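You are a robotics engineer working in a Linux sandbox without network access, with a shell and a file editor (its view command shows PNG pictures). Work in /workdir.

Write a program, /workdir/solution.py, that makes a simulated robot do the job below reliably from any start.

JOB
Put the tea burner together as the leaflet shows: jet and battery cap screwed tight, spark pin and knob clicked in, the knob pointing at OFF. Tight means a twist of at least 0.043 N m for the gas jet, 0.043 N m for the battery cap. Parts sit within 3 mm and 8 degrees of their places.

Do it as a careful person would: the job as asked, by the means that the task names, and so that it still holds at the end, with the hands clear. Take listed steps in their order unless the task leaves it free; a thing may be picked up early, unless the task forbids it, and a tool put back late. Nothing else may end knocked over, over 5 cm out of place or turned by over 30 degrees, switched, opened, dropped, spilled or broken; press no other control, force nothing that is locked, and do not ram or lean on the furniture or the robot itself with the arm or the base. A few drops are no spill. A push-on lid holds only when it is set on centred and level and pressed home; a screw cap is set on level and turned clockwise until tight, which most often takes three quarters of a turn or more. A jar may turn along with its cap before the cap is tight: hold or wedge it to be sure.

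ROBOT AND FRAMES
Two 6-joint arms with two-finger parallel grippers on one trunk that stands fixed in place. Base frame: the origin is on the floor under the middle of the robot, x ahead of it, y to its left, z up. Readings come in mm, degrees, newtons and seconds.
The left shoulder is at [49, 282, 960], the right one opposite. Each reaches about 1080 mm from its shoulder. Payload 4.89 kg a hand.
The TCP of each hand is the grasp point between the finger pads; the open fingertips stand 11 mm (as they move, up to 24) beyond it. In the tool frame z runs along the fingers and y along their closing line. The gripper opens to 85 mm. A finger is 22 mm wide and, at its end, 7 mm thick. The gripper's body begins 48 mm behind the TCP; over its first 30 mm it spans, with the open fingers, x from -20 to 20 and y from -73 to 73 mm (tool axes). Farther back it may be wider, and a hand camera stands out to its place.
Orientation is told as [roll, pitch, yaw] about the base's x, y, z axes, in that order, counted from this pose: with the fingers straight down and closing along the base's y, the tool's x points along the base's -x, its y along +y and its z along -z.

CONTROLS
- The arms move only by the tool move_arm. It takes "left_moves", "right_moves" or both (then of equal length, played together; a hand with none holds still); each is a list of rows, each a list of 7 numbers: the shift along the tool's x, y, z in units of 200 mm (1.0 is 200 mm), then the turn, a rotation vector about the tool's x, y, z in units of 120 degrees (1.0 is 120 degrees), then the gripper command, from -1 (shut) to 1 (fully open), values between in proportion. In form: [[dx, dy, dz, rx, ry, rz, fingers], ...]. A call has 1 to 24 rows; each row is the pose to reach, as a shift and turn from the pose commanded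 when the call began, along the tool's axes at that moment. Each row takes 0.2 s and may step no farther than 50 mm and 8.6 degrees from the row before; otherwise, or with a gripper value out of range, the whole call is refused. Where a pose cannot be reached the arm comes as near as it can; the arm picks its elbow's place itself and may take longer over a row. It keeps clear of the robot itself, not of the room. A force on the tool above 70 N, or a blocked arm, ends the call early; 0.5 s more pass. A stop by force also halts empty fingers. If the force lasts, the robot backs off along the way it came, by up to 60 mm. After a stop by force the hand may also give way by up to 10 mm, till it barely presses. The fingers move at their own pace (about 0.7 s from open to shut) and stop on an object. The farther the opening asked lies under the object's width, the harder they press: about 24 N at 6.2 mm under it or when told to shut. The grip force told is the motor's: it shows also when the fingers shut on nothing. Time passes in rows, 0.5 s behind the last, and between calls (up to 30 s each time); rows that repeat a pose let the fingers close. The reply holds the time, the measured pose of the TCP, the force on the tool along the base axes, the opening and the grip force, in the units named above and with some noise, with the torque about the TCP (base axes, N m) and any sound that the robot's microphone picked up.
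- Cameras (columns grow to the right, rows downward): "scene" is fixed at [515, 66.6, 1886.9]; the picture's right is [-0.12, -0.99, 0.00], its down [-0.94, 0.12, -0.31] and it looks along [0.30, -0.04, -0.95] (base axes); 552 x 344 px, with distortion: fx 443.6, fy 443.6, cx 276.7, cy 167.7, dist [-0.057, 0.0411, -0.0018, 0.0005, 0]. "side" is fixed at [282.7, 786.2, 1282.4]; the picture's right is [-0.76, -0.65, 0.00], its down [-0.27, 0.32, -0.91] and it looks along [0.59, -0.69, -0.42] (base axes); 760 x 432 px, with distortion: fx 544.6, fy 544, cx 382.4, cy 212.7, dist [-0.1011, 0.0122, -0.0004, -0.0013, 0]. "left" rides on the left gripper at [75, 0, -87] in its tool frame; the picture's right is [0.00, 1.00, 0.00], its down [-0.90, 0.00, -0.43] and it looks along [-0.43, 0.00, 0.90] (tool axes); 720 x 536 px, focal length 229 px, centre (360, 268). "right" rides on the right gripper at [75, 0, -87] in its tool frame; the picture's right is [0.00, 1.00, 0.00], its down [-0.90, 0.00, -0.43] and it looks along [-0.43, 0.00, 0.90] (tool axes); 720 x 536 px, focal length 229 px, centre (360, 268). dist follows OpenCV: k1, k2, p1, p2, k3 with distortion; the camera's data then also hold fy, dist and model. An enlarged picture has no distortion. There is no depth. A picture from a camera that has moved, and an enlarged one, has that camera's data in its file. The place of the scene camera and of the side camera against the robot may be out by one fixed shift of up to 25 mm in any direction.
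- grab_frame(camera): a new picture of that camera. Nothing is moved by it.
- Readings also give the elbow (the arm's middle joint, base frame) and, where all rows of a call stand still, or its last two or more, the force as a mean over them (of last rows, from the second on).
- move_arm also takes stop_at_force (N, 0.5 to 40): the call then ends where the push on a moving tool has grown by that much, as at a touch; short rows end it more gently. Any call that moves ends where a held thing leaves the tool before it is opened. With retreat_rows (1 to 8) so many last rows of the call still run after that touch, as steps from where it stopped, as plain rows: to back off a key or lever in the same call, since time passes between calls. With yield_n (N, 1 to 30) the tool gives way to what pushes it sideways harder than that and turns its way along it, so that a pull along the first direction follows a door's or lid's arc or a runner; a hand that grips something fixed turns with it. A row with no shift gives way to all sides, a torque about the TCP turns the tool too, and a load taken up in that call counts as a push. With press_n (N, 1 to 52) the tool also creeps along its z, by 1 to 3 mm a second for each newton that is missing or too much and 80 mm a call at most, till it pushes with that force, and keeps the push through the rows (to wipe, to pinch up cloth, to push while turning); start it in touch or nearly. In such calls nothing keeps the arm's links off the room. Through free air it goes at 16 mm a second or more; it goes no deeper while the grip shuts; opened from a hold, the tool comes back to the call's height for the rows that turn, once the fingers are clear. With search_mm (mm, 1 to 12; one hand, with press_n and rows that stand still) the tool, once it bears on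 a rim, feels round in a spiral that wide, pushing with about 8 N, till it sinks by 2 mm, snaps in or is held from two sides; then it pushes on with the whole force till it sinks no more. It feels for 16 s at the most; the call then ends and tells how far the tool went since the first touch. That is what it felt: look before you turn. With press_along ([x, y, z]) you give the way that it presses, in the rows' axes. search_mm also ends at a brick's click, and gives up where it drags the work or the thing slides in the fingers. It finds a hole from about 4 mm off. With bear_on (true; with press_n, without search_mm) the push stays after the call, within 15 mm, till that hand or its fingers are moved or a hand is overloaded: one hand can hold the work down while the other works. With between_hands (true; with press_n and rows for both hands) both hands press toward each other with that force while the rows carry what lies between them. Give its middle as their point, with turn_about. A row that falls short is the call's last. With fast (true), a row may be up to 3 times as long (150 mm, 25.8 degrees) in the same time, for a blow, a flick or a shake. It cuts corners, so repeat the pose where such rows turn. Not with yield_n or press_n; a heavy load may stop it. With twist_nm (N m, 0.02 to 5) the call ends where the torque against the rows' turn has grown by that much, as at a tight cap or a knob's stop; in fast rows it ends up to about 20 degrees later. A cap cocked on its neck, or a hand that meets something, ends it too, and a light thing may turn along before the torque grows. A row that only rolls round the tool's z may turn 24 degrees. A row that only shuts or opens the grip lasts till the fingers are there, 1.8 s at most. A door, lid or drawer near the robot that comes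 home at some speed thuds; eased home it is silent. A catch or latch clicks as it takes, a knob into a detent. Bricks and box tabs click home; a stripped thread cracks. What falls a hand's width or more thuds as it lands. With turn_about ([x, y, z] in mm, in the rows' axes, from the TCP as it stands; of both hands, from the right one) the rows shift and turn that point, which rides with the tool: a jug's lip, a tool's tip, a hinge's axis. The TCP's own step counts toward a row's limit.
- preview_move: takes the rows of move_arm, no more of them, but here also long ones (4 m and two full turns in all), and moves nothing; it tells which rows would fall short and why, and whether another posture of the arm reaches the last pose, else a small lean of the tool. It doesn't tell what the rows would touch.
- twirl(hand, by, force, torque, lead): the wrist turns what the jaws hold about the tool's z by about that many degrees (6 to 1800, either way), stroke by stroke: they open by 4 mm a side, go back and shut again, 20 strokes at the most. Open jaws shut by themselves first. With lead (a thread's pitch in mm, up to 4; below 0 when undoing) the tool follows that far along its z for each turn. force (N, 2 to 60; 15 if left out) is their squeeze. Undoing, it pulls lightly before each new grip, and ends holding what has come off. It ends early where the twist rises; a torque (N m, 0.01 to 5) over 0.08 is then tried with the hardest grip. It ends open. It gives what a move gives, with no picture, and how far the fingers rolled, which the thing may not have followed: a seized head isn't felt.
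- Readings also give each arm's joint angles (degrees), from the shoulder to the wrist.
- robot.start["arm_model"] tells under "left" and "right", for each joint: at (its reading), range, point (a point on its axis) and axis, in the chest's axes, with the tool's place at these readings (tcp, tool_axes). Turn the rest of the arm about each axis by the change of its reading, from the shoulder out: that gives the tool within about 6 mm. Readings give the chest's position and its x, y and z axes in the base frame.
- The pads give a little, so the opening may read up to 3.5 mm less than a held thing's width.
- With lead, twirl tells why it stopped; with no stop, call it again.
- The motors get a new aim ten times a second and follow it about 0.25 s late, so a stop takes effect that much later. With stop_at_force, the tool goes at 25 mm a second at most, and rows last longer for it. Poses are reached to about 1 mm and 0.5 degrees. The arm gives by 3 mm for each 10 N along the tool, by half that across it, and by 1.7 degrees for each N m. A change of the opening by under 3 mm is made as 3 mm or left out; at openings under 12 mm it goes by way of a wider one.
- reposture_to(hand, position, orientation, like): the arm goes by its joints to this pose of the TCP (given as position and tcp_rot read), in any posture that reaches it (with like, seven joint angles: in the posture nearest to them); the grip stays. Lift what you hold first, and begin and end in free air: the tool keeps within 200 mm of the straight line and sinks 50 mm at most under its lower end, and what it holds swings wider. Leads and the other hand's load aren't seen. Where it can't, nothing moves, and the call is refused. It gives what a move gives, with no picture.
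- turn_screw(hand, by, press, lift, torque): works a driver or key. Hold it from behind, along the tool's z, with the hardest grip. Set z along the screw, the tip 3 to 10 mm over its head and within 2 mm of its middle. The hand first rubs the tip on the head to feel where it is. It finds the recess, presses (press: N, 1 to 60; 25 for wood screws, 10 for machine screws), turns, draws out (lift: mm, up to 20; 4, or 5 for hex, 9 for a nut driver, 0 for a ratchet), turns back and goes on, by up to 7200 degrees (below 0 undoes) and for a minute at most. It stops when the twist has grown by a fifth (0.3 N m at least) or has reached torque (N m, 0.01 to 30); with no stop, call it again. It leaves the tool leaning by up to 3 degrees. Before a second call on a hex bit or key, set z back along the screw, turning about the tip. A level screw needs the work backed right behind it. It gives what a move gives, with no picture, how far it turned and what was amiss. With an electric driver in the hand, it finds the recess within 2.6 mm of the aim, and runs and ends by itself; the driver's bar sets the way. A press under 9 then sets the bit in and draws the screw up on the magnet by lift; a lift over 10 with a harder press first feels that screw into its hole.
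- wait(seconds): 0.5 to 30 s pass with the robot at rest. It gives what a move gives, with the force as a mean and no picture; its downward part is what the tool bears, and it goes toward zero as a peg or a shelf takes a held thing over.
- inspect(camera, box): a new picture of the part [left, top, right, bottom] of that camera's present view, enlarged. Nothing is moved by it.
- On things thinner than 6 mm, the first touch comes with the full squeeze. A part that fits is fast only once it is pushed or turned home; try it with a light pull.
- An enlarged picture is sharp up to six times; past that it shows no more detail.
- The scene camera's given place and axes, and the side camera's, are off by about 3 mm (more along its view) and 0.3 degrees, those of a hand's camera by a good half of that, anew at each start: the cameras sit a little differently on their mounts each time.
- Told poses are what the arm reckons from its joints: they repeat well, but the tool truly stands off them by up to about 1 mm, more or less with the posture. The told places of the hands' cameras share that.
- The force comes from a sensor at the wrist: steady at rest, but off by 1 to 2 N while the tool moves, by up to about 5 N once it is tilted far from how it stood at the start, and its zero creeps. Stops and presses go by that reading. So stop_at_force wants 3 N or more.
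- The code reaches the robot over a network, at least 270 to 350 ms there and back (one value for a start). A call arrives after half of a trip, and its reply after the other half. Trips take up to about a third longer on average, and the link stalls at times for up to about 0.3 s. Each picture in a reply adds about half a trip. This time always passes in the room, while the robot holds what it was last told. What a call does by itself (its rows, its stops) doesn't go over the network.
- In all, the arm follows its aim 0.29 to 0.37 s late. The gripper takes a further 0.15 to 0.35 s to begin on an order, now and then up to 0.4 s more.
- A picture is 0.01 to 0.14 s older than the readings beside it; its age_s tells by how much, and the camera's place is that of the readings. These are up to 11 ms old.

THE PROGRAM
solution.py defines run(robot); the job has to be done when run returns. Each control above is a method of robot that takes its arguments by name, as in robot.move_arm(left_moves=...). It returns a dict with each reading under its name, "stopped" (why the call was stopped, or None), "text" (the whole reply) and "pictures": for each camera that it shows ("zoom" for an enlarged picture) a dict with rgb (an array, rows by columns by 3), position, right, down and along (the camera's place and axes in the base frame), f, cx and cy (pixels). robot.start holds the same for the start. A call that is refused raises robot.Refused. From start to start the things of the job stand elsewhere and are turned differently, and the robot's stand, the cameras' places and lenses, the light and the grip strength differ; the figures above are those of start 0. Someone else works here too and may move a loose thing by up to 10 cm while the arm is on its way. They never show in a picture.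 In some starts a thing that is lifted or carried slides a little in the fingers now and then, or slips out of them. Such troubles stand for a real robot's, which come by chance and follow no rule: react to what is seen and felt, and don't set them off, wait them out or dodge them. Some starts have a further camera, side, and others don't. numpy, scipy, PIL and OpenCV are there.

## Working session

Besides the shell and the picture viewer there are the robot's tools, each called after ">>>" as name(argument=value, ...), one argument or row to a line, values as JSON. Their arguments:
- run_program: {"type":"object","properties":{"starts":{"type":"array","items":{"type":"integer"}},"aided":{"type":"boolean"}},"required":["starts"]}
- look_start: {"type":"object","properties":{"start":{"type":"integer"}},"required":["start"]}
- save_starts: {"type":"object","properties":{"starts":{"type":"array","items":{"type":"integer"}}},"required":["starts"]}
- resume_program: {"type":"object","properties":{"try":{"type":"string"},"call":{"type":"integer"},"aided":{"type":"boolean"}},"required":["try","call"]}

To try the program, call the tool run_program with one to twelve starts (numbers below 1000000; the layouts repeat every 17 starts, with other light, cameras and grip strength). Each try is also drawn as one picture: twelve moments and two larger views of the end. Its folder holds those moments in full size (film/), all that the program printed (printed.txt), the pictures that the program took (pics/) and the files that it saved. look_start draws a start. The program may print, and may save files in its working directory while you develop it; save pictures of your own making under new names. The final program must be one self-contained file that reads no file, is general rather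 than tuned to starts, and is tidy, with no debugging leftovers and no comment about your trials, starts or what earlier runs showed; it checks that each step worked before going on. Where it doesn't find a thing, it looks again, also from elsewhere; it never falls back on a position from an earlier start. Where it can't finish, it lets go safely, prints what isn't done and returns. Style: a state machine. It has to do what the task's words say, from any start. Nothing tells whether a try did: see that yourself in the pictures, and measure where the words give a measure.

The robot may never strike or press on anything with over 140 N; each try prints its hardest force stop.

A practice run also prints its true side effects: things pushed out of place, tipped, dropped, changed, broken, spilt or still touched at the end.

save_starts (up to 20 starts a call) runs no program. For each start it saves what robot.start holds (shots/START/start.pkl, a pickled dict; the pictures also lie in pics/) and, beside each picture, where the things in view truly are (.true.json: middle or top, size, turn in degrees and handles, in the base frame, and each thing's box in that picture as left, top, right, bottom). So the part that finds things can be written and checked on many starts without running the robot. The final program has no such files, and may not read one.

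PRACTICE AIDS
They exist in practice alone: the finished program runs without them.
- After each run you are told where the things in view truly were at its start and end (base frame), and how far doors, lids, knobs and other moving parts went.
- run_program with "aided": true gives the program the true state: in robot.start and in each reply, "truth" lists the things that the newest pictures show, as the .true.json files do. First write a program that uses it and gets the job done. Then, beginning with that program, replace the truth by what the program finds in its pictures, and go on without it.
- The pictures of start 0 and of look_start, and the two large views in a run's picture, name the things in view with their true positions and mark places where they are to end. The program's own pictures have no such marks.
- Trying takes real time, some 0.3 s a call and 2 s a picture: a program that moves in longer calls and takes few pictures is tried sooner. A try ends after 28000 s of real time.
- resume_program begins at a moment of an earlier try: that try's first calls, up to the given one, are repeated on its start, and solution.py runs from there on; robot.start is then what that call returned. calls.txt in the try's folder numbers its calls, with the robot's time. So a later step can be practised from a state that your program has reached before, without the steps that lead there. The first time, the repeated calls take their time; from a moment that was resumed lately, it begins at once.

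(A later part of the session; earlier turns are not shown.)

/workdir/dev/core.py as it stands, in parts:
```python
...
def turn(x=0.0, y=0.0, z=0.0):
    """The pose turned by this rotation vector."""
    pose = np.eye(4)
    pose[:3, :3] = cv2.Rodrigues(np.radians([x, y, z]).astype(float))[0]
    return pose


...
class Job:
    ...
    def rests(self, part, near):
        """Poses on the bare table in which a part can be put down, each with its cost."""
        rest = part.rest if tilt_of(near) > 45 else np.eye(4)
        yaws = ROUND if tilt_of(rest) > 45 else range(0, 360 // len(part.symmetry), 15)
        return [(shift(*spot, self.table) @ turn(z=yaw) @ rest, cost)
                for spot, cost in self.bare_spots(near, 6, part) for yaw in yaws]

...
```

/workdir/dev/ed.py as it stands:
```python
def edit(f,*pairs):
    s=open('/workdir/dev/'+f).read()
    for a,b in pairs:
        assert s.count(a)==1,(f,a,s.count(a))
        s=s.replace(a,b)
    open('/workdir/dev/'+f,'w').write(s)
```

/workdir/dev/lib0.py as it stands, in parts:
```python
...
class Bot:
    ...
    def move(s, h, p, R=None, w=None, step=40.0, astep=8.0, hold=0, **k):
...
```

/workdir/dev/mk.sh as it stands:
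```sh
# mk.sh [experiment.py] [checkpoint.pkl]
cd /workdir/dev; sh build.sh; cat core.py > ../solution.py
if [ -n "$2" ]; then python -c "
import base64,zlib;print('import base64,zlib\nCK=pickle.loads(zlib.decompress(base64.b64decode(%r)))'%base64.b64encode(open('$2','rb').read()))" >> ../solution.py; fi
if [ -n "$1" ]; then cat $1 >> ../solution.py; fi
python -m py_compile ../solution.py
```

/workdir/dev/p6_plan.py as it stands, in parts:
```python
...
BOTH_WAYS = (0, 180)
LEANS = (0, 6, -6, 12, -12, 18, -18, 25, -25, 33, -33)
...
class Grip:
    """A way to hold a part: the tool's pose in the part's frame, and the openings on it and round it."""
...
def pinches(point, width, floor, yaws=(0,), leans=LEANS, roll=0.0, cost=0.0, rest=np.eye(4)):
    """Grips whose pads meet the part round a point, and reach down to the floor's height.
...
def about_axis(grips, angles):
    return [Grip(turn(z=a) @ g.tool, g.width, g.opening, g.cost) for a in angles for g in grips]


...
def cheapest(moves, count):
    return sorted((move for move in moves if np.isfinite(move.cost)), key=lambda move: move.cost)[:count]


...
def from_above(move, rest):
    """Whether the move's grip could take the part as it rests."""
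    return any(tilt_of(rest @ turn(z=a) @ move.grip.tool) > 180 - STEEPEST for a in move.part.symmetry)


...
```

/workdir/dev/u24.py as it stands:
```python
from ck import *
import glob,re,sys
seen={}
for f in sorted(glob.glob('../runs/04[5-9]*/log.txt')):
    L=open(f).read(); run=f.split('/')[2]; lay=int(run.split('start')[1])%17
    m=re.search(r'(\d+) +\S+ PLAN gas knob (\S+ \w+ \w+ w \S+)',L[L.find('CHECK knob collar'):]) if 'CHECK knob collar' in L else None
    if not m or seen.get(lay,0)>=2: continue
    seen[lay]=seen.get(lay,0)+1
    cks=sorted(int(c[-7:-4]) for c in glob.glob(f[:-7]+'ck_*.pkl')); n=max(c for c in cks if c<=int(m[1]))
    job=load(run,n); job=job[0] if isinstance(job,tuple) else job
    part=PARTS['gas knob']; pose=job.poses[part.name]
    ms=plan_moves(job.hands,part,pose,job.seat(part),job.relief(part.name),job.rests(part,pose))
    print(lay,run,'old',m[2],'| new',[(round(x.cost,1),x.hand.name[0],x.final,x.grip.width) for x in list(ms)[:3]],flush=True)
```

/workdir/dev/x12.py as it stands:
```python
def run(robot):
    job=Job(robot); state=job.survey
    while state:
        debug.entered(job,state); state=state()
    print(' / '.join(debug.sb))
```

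```bash
cd /workdir/dev; sed -n 1,51p p6_plan.py; sed -n '/^class Move/,$p' p6_plan.py | sed -n '1,14p;/^def to_seat/,/^def plan_righting/p'
```

```text
# ---------------------------------------------------------------- the parts and their grips

ROUND = tuple(range(0, 360, 15))
SIXTHS = tuple(range(0, 360, 60))
QUARTERS = (0, 90, 180, 270)
BOTH_WAYS = (0, 180)
LEANS = (0, 6, -6, 12, -12, 18, -18, 25, -25, 33, -33)
STEEP_LEANS = (0, 18, -18, 36, -36, 45, -45, 54, -54)


@dataclass
class Grip:
    """A way to hold a part: the tool's pose in the part's frame, and the openings on it and round it."""
    tool: np.ndarray
    width: float
    opening: float
    cost: float


def pinches(point, width, floor, yaws=(0,), leans=LEANS, roll=0.0, cost=0.0, rest=np.eye(4)):
    """Grips whose pads meet the part round a point, and reach down to the floor's height.

    They are laid out for the part resting as `rest` has it, at yaw 0 closing along y.
    """
    grips = []
    for lean in leans:
        sine, cosine = abs(math.sin(math.radians(lean))), math.cos(math.radians(lean))
        depth = point[2] - floor
        behind = depth * sine / cosine
        ahead = min(depth * cosine / max(sine, 1e-6), 2 * PAD / cosine - behind)
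        corner = shift(x=(ahead - behind) / 2, z=-depth)
        pad = corner @ turn(y=abs(lean)) @ shift(x=-PAD, z=tip_reach(width)) @ FINGERS_DOWN
        pad = turn(z=180) @ pad @ turn(z=180) if lean < 0 else pad
        for yaw in yaws:
            tool = inv(rest) @ shift(*point) @ turn(z=yaw) @ turn(x=roll) @ pad
            for gap, extra in ((16, 0), (8, 1.5)):
                grips.append(Grip(tool, width, min(width + gap, WIDE_OPEN), cost + extra))
    return grips


def about_axis(grips, angles):
    return [Grip(turn(z=a) @ g.tool, g.width, g.opening, g.cost) for a in angles for g in grips]


def knob_grips():
    """Across the knob's bar, or round its skirt where the pads miss the bar's ends, which would turn it."""
    grips = pinches((0, 0, 19), 11.5, 13, BOTH_WAYS)
    for yaws, cost in (((0, 15, 30, 45, 135, 150, 165), 2), ((59, 121), 6)):
        grips += about_axis(pinches((0, 0, 5), 38, 1.5, yaws, LEANS[::2] + (-40, -47), cost=cost), BOTH_WAYS)
    return grips

class Move:
    """One carry of a thing by one hand: to its seat, or to another place on the table."""
    cost: float
    part: Part
    hand: Hand
    grip: Grip
    source: np.ndarray
    target: np.ndarray
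    final: bool = False
    tipping: bool = False       # whether the thing is left to drop onto its foot


def cheapest(moves, count):
    return sorted((move for move in moves if np.isfinite(move.cost)), key=lambda move: move.cost)[:count]
def to_seat(move, seat, relief):
    cost, target = best_seat(move.hand, move.grip, move.part, seat, relief)
    return replace(move, cost=move.cost + cost, target=target, final=True, tipping=False)


def from_above(move, rest):
    """Whether the move's grip could take the part as it rests."""
    return any(tilt_of(rest @ turn(z=a) @ move.grip.tool) > 180 - STEEPEST for a in move.part.symmetry)


def plan_moves(hands, part, pose, seat, relief, rests):
    """The first carries of the easiest ways to the seat; `rests` lists poses to put the part down in."""
    picks = list(ways_to_take(hands, part, pose, relief))
    moves, picks = [to_seat(pick, seat, relief) for pick in picks], cheapest(picks, 10)
    places = ways_to_take(hands, part, seat, relief) if rests else ()
    places = cheapest((place for place in places if from_above(place, rests[0][0])), 16)
    best = min([move.cost for move in moves], default=np.inf)
    for rest, cost in rests if picks and places and best > picks[0].cost + places[0].cost + REGRIP_COST - 2 else ():
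        cost += REGRIP_COST + min(to_rest(place, rest, relief).cost for place in places)
        if cost + picks[0].cost < best + 2:
            moves += [to_rest(pick, rest, relief, cost) for pick in picks]
            best = min(move.cost for move in moves)
    return cheapest(moves, 24)


def grips_when_fallen(part, pose):
    """Grips at the widest place of a fallen part, each with the heading of its top and the tool's lean toward that."""
    points = moved(pose, part.shape.points)
    tops = [heading(pose[:3, 2])] if tilt_of(pose) < 155 else heading(pose[:3, 1]) + np.array(SIXTHS)
    for top, yaw in [(top, top) for top in tops] + [(tops[0], tops[0] + 90)]:
        reach = points @ turn(z=yaw)[:3, 1]
        width, middle = np.ptp(reach), (reach.min() + reach.max()) / 2
        point = np.mean([points[side * (reach - middle) > width / 2 - 0.4].mean(0) for side in (-1, 1)], 0)
        floor = max(points[:, 2].min() + 1.2, point[2] - 6)
        if width < WIDE_OPEN - 12:
            for grip in pinches(point, width, floor, (yaw, yaw + 180), STEEP_LEANS, rest=pose):
                x, _, z = -(turn(z=-top) @ pose @ grip.tool)[:3, 2]
                yield grip, top, heading([z, x])


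def plan_righting(hands, part, pose, relief, spots):
```

```bash
cd /workdir/dev; sed -n '/^def ways_to_take/,/^def to_seat/p' p6_plan.py; grep -n "REGRIP_COST =" p6_plan.py; grep -n "Grip(" p[1-9]_*.py
```

```text
def ways_to_take(hands, part, pose, relief):
    """Moves, as yet without a target, for each grip that is free on a part."""
    for hand in hands:
        for grip in part.grips:
            cost, source = best_turn(hand, grip, pose, part.symmetry, relief)
            if np.isfinite(cost):
                yield Move(cost + grip.cost, part, hand, grip, source, source)


def to_rest(move, rest, relief, extra=0.0):
    cost, target = best_turn(move.hand, move.grip, rest, move.part.symmetry, relief)
    return replace(move, cost=move.cost + cost + extra, target=target, final=False, tipping=False)


def to_seat(move, seat, relief):
124:REGRIP_COST = 8.0
p6_plan.py:37:                grips.append(Grip(tool, width, min(width + gap, WIDE_OPEN), cost + extra))
p6_plan.py:42:    return [Grip(turn(z=a) @ g.tool, g.width, g.opening, g.cost) for a in angles for g in grips]
```

```bash
cd /workdir/dev; python - <<'E'
from ed import edit
edit('p6_plan.py',
('''    opening: float
    cost: float
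''','''    opening: float
    cost: float
    unsure: bool = False        # whether it may turn the part unseen, which makes it a last resort for seating
'''),
('''    return [Grip(turn(z=a) @ g.tool, g.width, g.opening, g.cost) for a in angles for g in grips]
''','''    return [replace(grip, tool=turn(z=a) @ grip.tool) for a in angles for grip in grips]
'''),
('''    """Across the knob's bar, or round its skirt where the pads miss the bar's ends, which would turn it."""
    grips = pinches((0, 0, 19), 11.5, 13, BOTH_WAYS)
    for yaws, cost in (((0, 15, 30, 45, 135, 150, 165), 2), ((59, 121), 6)):
        grips += about_axis(pinches((0, 0, 5), 38, 1.5, yaws, LEANS[::2] + (-40, -47), cost=cost), BOTH_WAYS)
    return grips
''','''    """Across the knob's bar, or round its skirt; there, pads that meet the bar's ends may turn it."""
    grips = pinches((0, 0, 19), 11.5, 13, BOTH_WAYS)
    for yaws, cost in (((0, 15, 30, 45, 135, 150, 165), 2), ((59, 121), 6), ((90,), 2)):
        skirt = pinches((0, 0, 5), 38, 1.5, yaws, LEANS[::2] + (-40, -47), cost=cost)
        grips += about_axis([replace(grip, unsure=90 in yaws) for grip in skirt], BOTH_WAYS)
    return grips
'''),
('''    return replace(move, cost=move.cost + cost, target=target, final=True, tipping=False)
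''','''    return replace(move, cost=move.cost + cost + 40 * move.grip.unsure, target=target, final=True, tipping=False)
'''),
('''    places = cheapest((place for place in places if from_above(place, rests[0][0])), 16)
''','''    places = cheapest((place for place in places if not place.grip.unsure and from_above(place, rests[0][0])), 16)
'''))
E
sh mk.sh x12.py; awk 'length>120' p[1-9]_*.py | grep -v DBG; sed -i "s/if not m or seen.get(lay,0)>=2: continue/if not m or lay not in (2,4,10,12,14,16): continue/; s/(round(x.cost,1),/(round(float(x.cost),1),x.grip.unsure,/" u24.py; python u24.py 2>&1 | sort -n | cut -c1-150
```

```text
2 045_start257 old 3.70 left final w 38 | new [(5.5, False, 'l', True, 38), (5.6, False, 'l', True, 38), (5.8, False, 'l', True, 38)]
2 047_start274 old 4.10 left final w 38 | new [(5.6, False, 'l', True, 38), (7.1, False, 'l', True, 38), (7.6, False, 'l', True, 38)]
2 049_start291 old 4.20 left final w 38 | new [(5.6, False, 'l', True, 38), (6.1, False, 'l', True, 38), (7.1, False, 'l', True, 38)]
4 045_start259 old 12.30 left final w 38 | new [(20.9, True, 'l', False, 38), (21.0, True, 'l', False, 38), (21.0, True, 'l', False, 38)]
4 047_start276 old 17.90 left final w 38 | new [(26.4, True, 'l', False, 38), (26.6, True, 'l', False, 38), (26.6, True, 'l', False, 38)]
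4 049_start293 old 12.80 left final w 38 | new [(12.8, False, 'l', True, 38), (14.3, False, 'l', True, 38), (57.5, True, 'l', True, 38)]
10 047_start282 old 3.90 left final w 38 | new [(7.3, False, 'l', True, 38), (8.0, False, 'l', True, 38), (8.7, False, 'l', True, 38)]
12 045_start250 old 3.00 left final w 38 | new [(3.7, False, 'l', True, 38), (5.2, False, 'l', True, 38), (6.5, False, 'l', True, 38)]
12 047_start284 old 3.00 left final w 38 | new [(3.7, False, 'l', True, 38), (5.2, False, 'l', True, 38), (5.6, False, 'l', True, 38)]
14 045_start252 old 23.80 left VIA w 38 | new [(23.8, False, 'l', False, 38), (25.3, False, 'l', False, 38), (25.4, False, 'l', False, 38)]
14 049_start286 old 19.20 left VIA w 11.50 | new [(19.2, False, 'l', False, 11.5), (19.8, False, 'l', False, 11.5), (19.8, False, 'l', False, 11.5)]
16 045_start254 old 2.00 left final w 11.50 | new [(2.0, False, 'l', True, 11.5), (2.1, False, 'l', True, 11.5), (2.7, False, 'l', True, 38)]
16 049_start288 old 6.80 left final w 38 | new [(9.0, False, 'l', True, 38), (10.5, False, 'l', True, 38), (10.7, False, 'l', True, 38)]
```

```bash
cd /workdir/dev; ls; ls old; wc -l ../solution.py; grep -n "unsure" p*.py
```

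```text
__pycache__
aid.py
build.sh
c1.py
ck.py
core.py
dbg.py
dr.py
dv.py
e1.py
e2.py
e3.py
e4.py
e5.py
ed.py
fake.py
final.py
final.sh
hb.py
kin0.py
lg.py
lib0.py
m1.py
m2.py
m3.py
m4.py
meas.py
mk.sh
mont.py
mr.sh
old
p1_geometry.py
p2_shapes.py
p3_parts.py
p4_vision.py
p5_arm.py
p6_plan.py
p7_survey.py
p8_hunt.py
p9_job.py
resume.py
s1.py
s2.py
s3.py
s4.py
sv.py
sv2.py
sv3.py
sv4.py
t1.py
t10.py
t11.py
t12.py
t13.py
t14.py
t15.py
t16.py
t17.py
t18.py
t19.py
t2.py
t20.py
t3.py
t4.py
t5.py
t6.py
t7.py
t8.py
t9.py
u1.py
u10.py
u11.py
u12.py
u13.py
u14.py
u15.py
u16.py
u17.py
u18.py
u19.py
u2.py
u20.py
u21.py
u22.py
u23.py
u24.py
u3.py
u4.py
u5.py
u6.py
u7.py
u8.py
u9.py
vs.py
vw.py
x1.py
x10.py
x11.py
x12.py
x13.py
x2.py
x3.py
x4.py
x5.py
x6.py
x7.py
x8.py
x9.py
final_v33.py
final_v36.py
final_v38.py
p1_geometry.py
p2_shapes.py
p3_parts.py
p4_vision.py
p5_arm.py
p6_plan.py
p6_plan_c.py
p7_survey.py
p8_hunt_c.py
p8_job.py
p9_job_c.py
v31
v32
v33
v34
v35
v36
v37
v38
2106 ../solution.py
p6_plan.py:18:    unsure: bool = False        # whether it may turn the part unseen, which makes it a last resort for seating
p6_plan.py:51:        grips += about_axis([replace(grip, unsure=90 in yaws) for grip in skirt], BOTH_WAYS)
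p6_plan.py:248:    return replace(move, cost=move.cost + cost + 40 * move.grip.unsure, target=target, final=True, tipping=False)
p6_plan.py:261:    places = cheapest((place for place in places if not place.grip.unsure and from_above(place, rests[0][0])), 16)
```

>>> run_program(
  starts=[327,344,361,325,316,318,322,378],
)

```text
start 327: the program ran to its end; ended at 561 s after 250 calls; force stops 0; side effects: none; picture: runs/054_start327/film.png
truly, at the start (base frame, mm): tea burner body middle [876.0, -74.0, 785.0], turned -92.0 degrees; drip ring middle [974.0, -521.0, 748.0], turned 70.0 degrees; burner cup middle [956.0, -364.0, 756.0], turned 106.0 degrees; flame ring middle [744.0, -331.0, 748.0], turned 17.0 degrees; burner cap middle [854.0, -265.0, 746.0], turned -88.0 degrees; pan support middle [960.0, 335.0, 772.0], turned 55.0 degrees; tea pan trivet middle [768.0, 324.0, 750.0], turned 173.0 degrees; knob collar middle [714.0, -420.0, 744.0], turned 141.0 degrees; battery middle [744.0, 77.0, 765.0], turned 66.0 degrees; gas jet middle [792.0, -238.0, 746.0], turned -129.0 degrees; spark pin middle [784.0, 131.0, 745.0], turned -113.0 degrees; gas knob middle [1063.0, 151.0, 753.0], turned -48.0 degrees; battery cap middle [924.0, 152.0, 752.0], turned 8.0 degrees; parts block middle [767.0, 167.0, 751.0], turned -99.0 degrees
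truly, at the end (base frame, mm): tea burner body middle [876.0, -74.0, 785.0], turned -92.0 degrees; drip ring middle [898.0, -75.0, 818.0], turned -92.0 degrees; burner cup middle [899.0, -76.0, 830.0], turned 119.0 degrees; flame ring middle [899.0, -76.0, 848.0], turned 30.0 degrees; burner cap middle [899.0, -76.0, 856.0], turned -90.0 degrees; pan support middle [898.0, -76.0, 842.0], turned -2.0 degrees; tea pan trivet middle [899.0, -76.0, 877.0], turned 178.0 degrees; knob collar middle [764.0, -130.0, 814.0], turned 170.0 degrees; battery middle [768.0, -5.0, 807.0], turned 109.0 degrees; gas jet middle [899.0, -75.0, 829.0], turned -122.0 degrees; spark pin middle [935.0, -77.0, 830.0], turned -147.0 degrees; gas knob middle [764.0, -130.0, 832.0], turned -92.0 degrees; battery cap middle [768.0, -5.0, 826.0], turned 156.0 degrees
The tea burner is put together.
58 ring: not where had be / 79 pin: no grip on is fr

start 344: the program ran to its end; ended at 593 s after 263 calls; force stops 0; side effects: none; picture: runs/054_start344/film.png
truly, at the start (base frame, mm): tea burner body middle [876.0, -74.0, 785.0], turned -92.0 degrees; drip ring middle [974.0, -521.0, 748.0], turned 70.0 degrees; burner cup middle [956.0, -364.0, 756.0], turned 106.0 degrees; flame ring middle [744.0, -331.0, 748.0], turned 17.0 degrees; burner cap middle [854.0, -265.0, 746.0], turned -88.0 degrees; pan support middle [960.0, 335.0, 772.0], turned 55.0 degrees; tea pan trivet middle [768.0, 324.0, 750.0], turned 173.0 degrees; knob collar middle [714.0, -420.0, 744.0], turned 141.0 degrees; battery middle [744.0, 77.0, 765.0], turned 66.0 degrees; gas jet middle [792.0, -238.0, 746.0], turned -129.0 degrees; spark pin middle [784.0, 131.0, 745.0], turned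 -113.0 degrees; gas knob middle [1063.0, 151.0, 753.0], turned -48.0 degrees; battery cap middle [924.0, 152.0, 752.0], turned 8.0 degrees; parts block middle [767.0, 167.0, 751.0], turned -99.0 degrees
truly, at the end (base frame, mm): tea burner body middle [876.0, -74.0, 785.0], turned -92.0 degrees; drip ring middle [898.0, -75.0, 818.0], turned -92.0 degrees; burner cup middle [899.0, -75.0, 830.0], turned 119.0 degrees; flame ring middle [899.0, -76.0, 848.0], turned 30.0 degrees; burner cap middle [899.0, -76.0, 856.0], turned -90.0 degrees; pan support middle [900.0, -75.0, 842.0], turned -2.0 degrees; tea pan trivet middle [901.0, -75.0, 877.0], turned 178.0 degrees; knob collar middle [763.0, -130.0, 814.0], turned 170.0 degrees; battery middle [768.0, -5.0, 807.0], turned 109.0 degrees; gas jet middle [899.0, -75.0, 829.0], turned 42.0 degrees; spark pin middle [935.0, -76.0, 830.0], turned -151.0 degrees; gas knob middle [764.0, -130.0, 832.0], turned -96.0 degrees; battery cap middle [768.0, -5.0, 826.0], turned 157.0 degrees
The tea burner is put together.
63 ring: not where had be / 84 pin: no grip on is fr / 202 knob: no grip on is fr

start 361: the program ran to its end; ended at 702 s after 298 calls; force stops 0; side effects: none; picture: runs/054_start361/film.png
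truly, at the start (base frame, mm): tea burner body middle [876.0, -74.0, 785.0], turned -92.0 degrees; drip ring middle [974.0, -521.0, 748.0], turned 70.0 degrees; burner cup middle [956.0, -364.0, 756.0], turned 106.0 degrees; flame ring middle [744.0, -331.0, 748.0], turned 17.0 degrees; burner cap middle [854.0, -265.0, 746.0], turned -88.0 degrees; pan support middle [960.0, 335.0, 772.0], turned 55.0 degrees; tea pan trivet middle [768.0, 324.0, 750.0], turned 173.0 degrees; knob collar middle [714.0, -420.0, 744.0], turned 141.0 degrees; battery middle [744.0, 77.0, 765.0], turned 66.0 degrees; gas jet middle [792.0, -238.0, 746.0], turned -129.0 degrees; spark pin middle [784.0, 131.0, 745.0], turned -113.0 degrees; gas knob middle [1063.0, 151.0, 753.0], turned -48.0 degrees; battery cap middle [924.0, 152.0, 752.0], turned 8.0 degrees; parts block middle [767.0, 167.0, 751.0], turned -99.0 degrees
truly, at the end (base frame, mm): tea burner body middle [876.0, -74.0, 785.0], turned -92.0 degrees; drip ring middle [898.0, -75.0, 818.0], turned -92.0 degrees; burner cup middle [899.0, -76.0, 830.0], turned 116.0 degrees; flame ring middle [899.0, -76.0, 848.0], turned 30.0 degrees; burner cap middle [898.0, -76.0, 856.0], turned -90.0 degrees; pan support middle [899.0, -75.0, 842.0], turned -2.0 degrees; tea pan trivet middle [900.0, -75.0, 877.0], turned 178.0 degrees; knob collar middle [763.0, -130.0, 814.0], turned 170.0 degrees; battery middle [768.0, -5.0, 807.0], turned 109.0 degrees; gas jet middle [899.0, -75.0, 829.0], turned 42.0 degrees; spark pin middle [935.0, -76.0, 831.0], turned -103.0 degrees; gas knob middle [763.0, -130.0, 832.0], turned -92.0 degrees; battery cap middle [768.0, -5.0, 826.0], turned 154.0 degrees
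The tea burner is put together.
85 pin: no grip on is fr / 178 trivet: slipped out of t / 192 trivet: not where had be

start 325: the program ran to its end; ended at 487 s after 218 calls; force stops 0; side effects: none; picture: runs/054_start325/film.png
truly, at the start (base frame, mm): tea burner body middle [838.0, 50.0, 785.0], turned -90.0 degrees; drip ring middle [1001.0, -291.0, 748.0], turned 156.0 degrees; burner cup middle [902.0, -140.0, 756.0], turned -32.0 degrees; flame ring middle [796.0, -133.0, 748.0], turned -128.0 degrees; burner cap middle [737.0, -301.0, 746.0], turned 66.0 degrees; pan support middle [902.0, 448.0, 772.0], turned -177.0 degrees; tea pan trivet middle [697.0, 433.0, 750.0], turned -171.0 degrees; knob collar middle [1000.0, -119.0, 744.0], turned 45.0 degrees; battery middle [667.0, 80.0, 765.0], turned -176.0 degrees; gas jet middle [667.0, -122.0, 746.0], turned -8.0 degrees; spark pin middle [667.0, 160.0, 745.0], turned 138.0 degrees; gas knob middle [952.0, 211.0, 753.0], turned -92.0 degrees; battery cap middle [885.0, 260.0, 752.0], turned 108.0 degrees; parts block middle [725.0, 230.0, 751.0], turned -90.0 degrees
truly, at the end (base frame, mm): tea burner body middle [837.0, 50.0, 785.0], turned -90.0 degrees; drip ring middle [859.0, 49.0, 818.0], turned -90.0 degrees; burner cup middle [859.0, 50.0, 830.0], turned -36.0 degrees; flame ring middle [859.0, 50.0, 848.0], turned -68.0 degrees; burner cap middle [859.0, 50.0, 856.0], turned 96.0 degrees; pan support middle [860.0, 49.0, 842.0], turned 90.0 degrees; tea pan trivet middle [861.0, 49.0, 877.0], turned -180.0 degrees; knob collar middle [726.0, -10.0, 814.0], turned 30.0 degrees; battery middle [726.0, 115.0, 807.0], turned 169.0 degrees; gas jet middle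 [860.0, 50.0, 829.0], turned 165.0 degrees; spark pin middle [896.0, 50.0, 831.0], turned -177.0 degrees; gas knob middle [727.0, -10.0, 832.0], turned -88.0 degrees; battery cap middle [727.0, 115.0, 826.0], turned -118.0 degrees
The tea burner is put together.

start 316: the program ran to its end; ended at 546 s after 233 calls; force stops 0; side effects: none; picture: runs/054_start316/film.png
truly, at the start (base frame, mm): tea burner body middle [841.0, -125.0, 785.0], turned -93.0 degrees; drip ring middle [896.0, -484.0, 748.0], turned -5.0 degrees; burner cup middle [956.0, -309.0, 756.0], turned 138.0 degrees; flame ring middle [677.0, -314.0, 748.0], turned 142.0 degrees; burner cap middle [770.0, -377.0, 746.0], turned 159.0 degrees; pan support middle [885.0, 232.0, 772.0], turned -155.0 degrees; tea pan trivet middle [655.0, 231.0, 750.0], turned -67.0 degrees; knob collar middle [756.0, -512.0, 744.0], turned -156.0 degrees; battery middle [642.0, 13.0, 765.0], turned -60.0 degrees; gas jet middle [647.0, -213.0, 746.0], turned 151.0 degrees; spark pin middle [694.0, 134.0, 745.0], turned 23.0 degrees; gas knob middle [950.0, 66.0, 753.0], turned -33.0 degrees; battery cap middle [886.0, 75.0, 752.0], turned 148.0 degrees; parts block middle [702.0, 91.0, 751.0], turned -96.0 degrees
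truly, at the end (base frame, mm): tea burner body middle [841.0, -125.0, 785.0], turned -93.0 degrees; drip ring middle [863.0, -126.0, 818.0], turned -94.0 degrees; burner cup middle [864.0, -127.0, 830.0], turned 105.0 degrees; flame ring middle [864.0, -128.0, 848.0], turned 154.0 degrees; burner cap middle [864.0, -128.0, 856.0], turned 170.0 degrees; pan support middle [864.0, -128.0, 842.0], turned 176.0 degrees; tea pan trivet middle [864.0, -127.0, 877.0], turned 176.0 degrees; knob collar middle [727.0, -178.0, 814.0], turned -129.0 degrees; battery middle [734.0, -53.0, 807.0], turned -78.0 degrees; gas jet middle [863.0, -127.0, 829.0], turned -48.0 degrees; spark pin middle [899.0, -129.0, 830.0], turned -150.0 degrees; gas knob middle [727.0, -179.0, 832.0], turned -94.0 degrees; battery cap middle [735.0, -54.0, 826.0], turned -65.0 degrees
The tea burner is put together.
11 jet: not where had be

start 318: the program ran to its end; ended at 484 s after 225 calls; force stops 0; side effects: none; picture: runs/054_start318/film.png
truly, at the start (base frame, mm): tea burner body middle [857.0, -69.0, 785.0], turned -94.0 degrees; drip ring middle [870.0, -437.0, 748.0], turned -43.0 degrees; burner cup middle [947.0, -272.0, 756.0], turned -141.0 degrees; flame ring middle [791.0, -262.0, 748.0], turned -178.0 degrees; burner cap middle [697.0, -300.0, 746.0], turned -59.0 degrees; pan support middle [976.0, 346.0, 772.0], turned 126.0 degrees; tea pan trivet middle [780.0, 354.0, 750.0], turned 108.0 degrees; knob collar middle [698.0, -430.0, 744.0], turned 77.0 degrees; battery middle [676.0, -27.0, 765.0], turned -93.0 degrees; gas jet middle [660.0, -228.0, 746.0], turned -51.0 degrees; spark pin middle [768.0, 189.0, 745.0], turned 81.0 degrees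; gas knob middle [968.0, 153.0, 753.0], turned -2.0 degrees; battery cap middle [905.0, 117.0, 752.0], turned 34.0 degrees; parts block middle [725.0, 130.0, 751.0], turned -90.0 degrees
truly, at the end (base frame, mm): tea burner body middle [857.0, -69.0, 785.0], turned -94.0 degrees; drip ring middle [880.0, -70.0, 818.0], turned -94.0 degrees; burner cup middle [880.0, -70.0, 830.0], turned -130.0 degrees; flame ring middle [880.0, -70.0, 848.0], turned -167.0 degrees; burner cap middle [880.0, -69.0, 856.0], turned -49.0 degrees; pan support middle [879.0, -70.0, 842.0], turned 176.0 degrees; tea pan trivet middle [879.0, -69.0, 877.0], turned 86.0 degrees; knob collar middle [742.0, -121.0, 814.0], turned 103.0 degrees; battery middle [751.0, 3.0, 807.0], turned -82.0 degrees; gas jet middle [879.0, -71.0, 829.0], turned 71.0 degrees; spark pin middle [915.0, -73.0, 831.0], turned 179.0 degrees; gas knob middle [743.0, -121.0, 832.0], turned -94.0 degrees; battery cap middle [751.0, 3.0, 826.0], turned 180.0 degrees
The tea burner is put together.

start 322: the program ran to its end; ended at 484 s after 227 calls; force stops 0; side effects: none; picture: runs/054_start322/film.png
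truly, at the start (base frame, mm): tea burner body middle [875.0, -45.0, 785.0], turned -86.0 degrees; drip ring middle [947.0, -401.0, 748.0], turned -68.0 degrees; burner cup middle [1026.0, -248.0, 756.0], turned 170.0 degrees; flame ring middle [907.0, -233.0, 748.0], turned 30.0 degrees; burner cap middle [813.0, -261.0, 746.0], turned 165.0 degrees; pan support middle [1058.0, 340.0, 772.0], turned 13.0 degrees; tea pan trivet middle [820.0, 403.0, 750.0], turned 129.0 degrees; knob collar middle [823.0, -538.0, 744.0], turned -55.0 degrees; battery middle [685.0, 244.0, 765.0], turned -179.0 degrees; gas jet middle [739.0, -197.0, 746.0], turned 174.0 degrees; spark pin middle [788.0, 184.0, 745.0], turned 109.0 degrees; gas knob middle [966.0, 190.0, 753.0], turned -50.0 degrees; battery cap middle [926.0, 122.0, 752.0], turned 127.0 degrees; parts block middle [775.0, 130.0, 751.0], turned -90.0 degrees
truly, at the end (base frame, mm): tea burner body middle [874.0, -45.0, 785.0], turned -86.0 degrees; drip ring middle [896.0, -44.0, 818.0], turned -86.0 degrees; burner cup middle [897.0, -44.0, 830.0], turned 173.0 degrees; flame ring middle [897.0, -44.0, 848.0], turned 18.0 degrees; burner cap middle [897.0, -45.0, 856.0], turned -176.0 degrees; pan support middle [897.0, -44.0, 842.0], turned 4.0 degrees; tea pan trivet middle [898.0, -44.0, 877.0], turned 94.0 degrees; knob collar middle [767.0, -112.0, 814.0], turned -21.0 degrees; battery middle [760.0, 12.0, 807.0], turned 155.0 degrees; gas jet middle [897.0, -44.0, 829.0], turned 168.0 degrees; spark pin middle [933.0, -42.0, 830.0], turned -180.0 degrees; gas knob middle [768.0, -112.0, 832.0], turned -86.0 degrees; battery cap middle [760.0, 12.0, 826.0], turned -33.0 degrees
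The tea burner is put together.

start 378: the program ran to its end; ended at 543 s after 245 calls; force stops 0; side effects: none; picture: runs/054_start378/film.png
truly, at the start (base frame, mm): tea burner body middle [876.0, -74.0, 785.0], turned -92.0 degrees; drip ring middle [974.0, -521.0, 748.0], turned 70.0 degrees; burner cup middle [956.0, -364.0, 756.0], turned 106.0 degrees; flame ring middle [744.0, -331.0, 748.0], turned 17.0 degrees; burner cap middle [854.0, -265.0, 746.0], turned -88.0 degrees; pan support middle [960.0, 335.0, 772.0], turned 55.0 degrees; tea pan trivet middle [768.0, 324.0, 750.0], turned 173.0 degrees; knob collar middle [714.0, -420.0, 744.0], turned 141.0 degrees; battery middle [744.0, 77.0, 765.0], turned 66.0 degrees; gas jet middle [792.0, -238.0, 746.0], turned -129.0 degrees; spark pin middle [784.0, 131.0, 745.0], turned -113.0 degrees; gas knob middle [1063.0, 151.0, 753.0], turned -48.0 degrees; battery cap middle [924.0, 152.0, 752.0], turned 8.0 degrees; parts block middle [767.0, 167.0, 751.0], turned -99.0 degrees
truly, at the end (base frame, mm): tea burner body middle [876.0, -74.0, 785.0], turned -92.0 degrees; drip ring middle [899.0, -75.0, 818.0], turned -92.0 degrees; burner cup middle [898.0, -75.0, 830.0], turned 118.0 degrees; flame ring middle [898.0, -74.0, 848.0], turned 29.0 degrees; burner cap middle [898.0, -74.0, 856.0], turned -90.0 degrees; pan support middle [898.0, -76.0, 842.0], turned -2.0 degrees; tea pan trivet middle [899.0, -76.0, 877.0], turned 178.0 degrees; knob collar middle [763.0, -130.0, 814.0], turned 169.0 degrees; battery middle [768.0, -5.0, 807.0], turned 109.0 degrees; gas jet middle [899.0, -75.0, 829.0], turned -121.0 degrees; spark pin middle [935.0, -77.0, 831.0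], turned -175.0 degrees; gas knob middle [763.0, -130.0, 832.0], turned -94.0 degrees; battery cap middle [768.0, -5.0, 826.0], turned 156.0 degrees
The tea burner is put together.
73 pin: no grip on is fr
```

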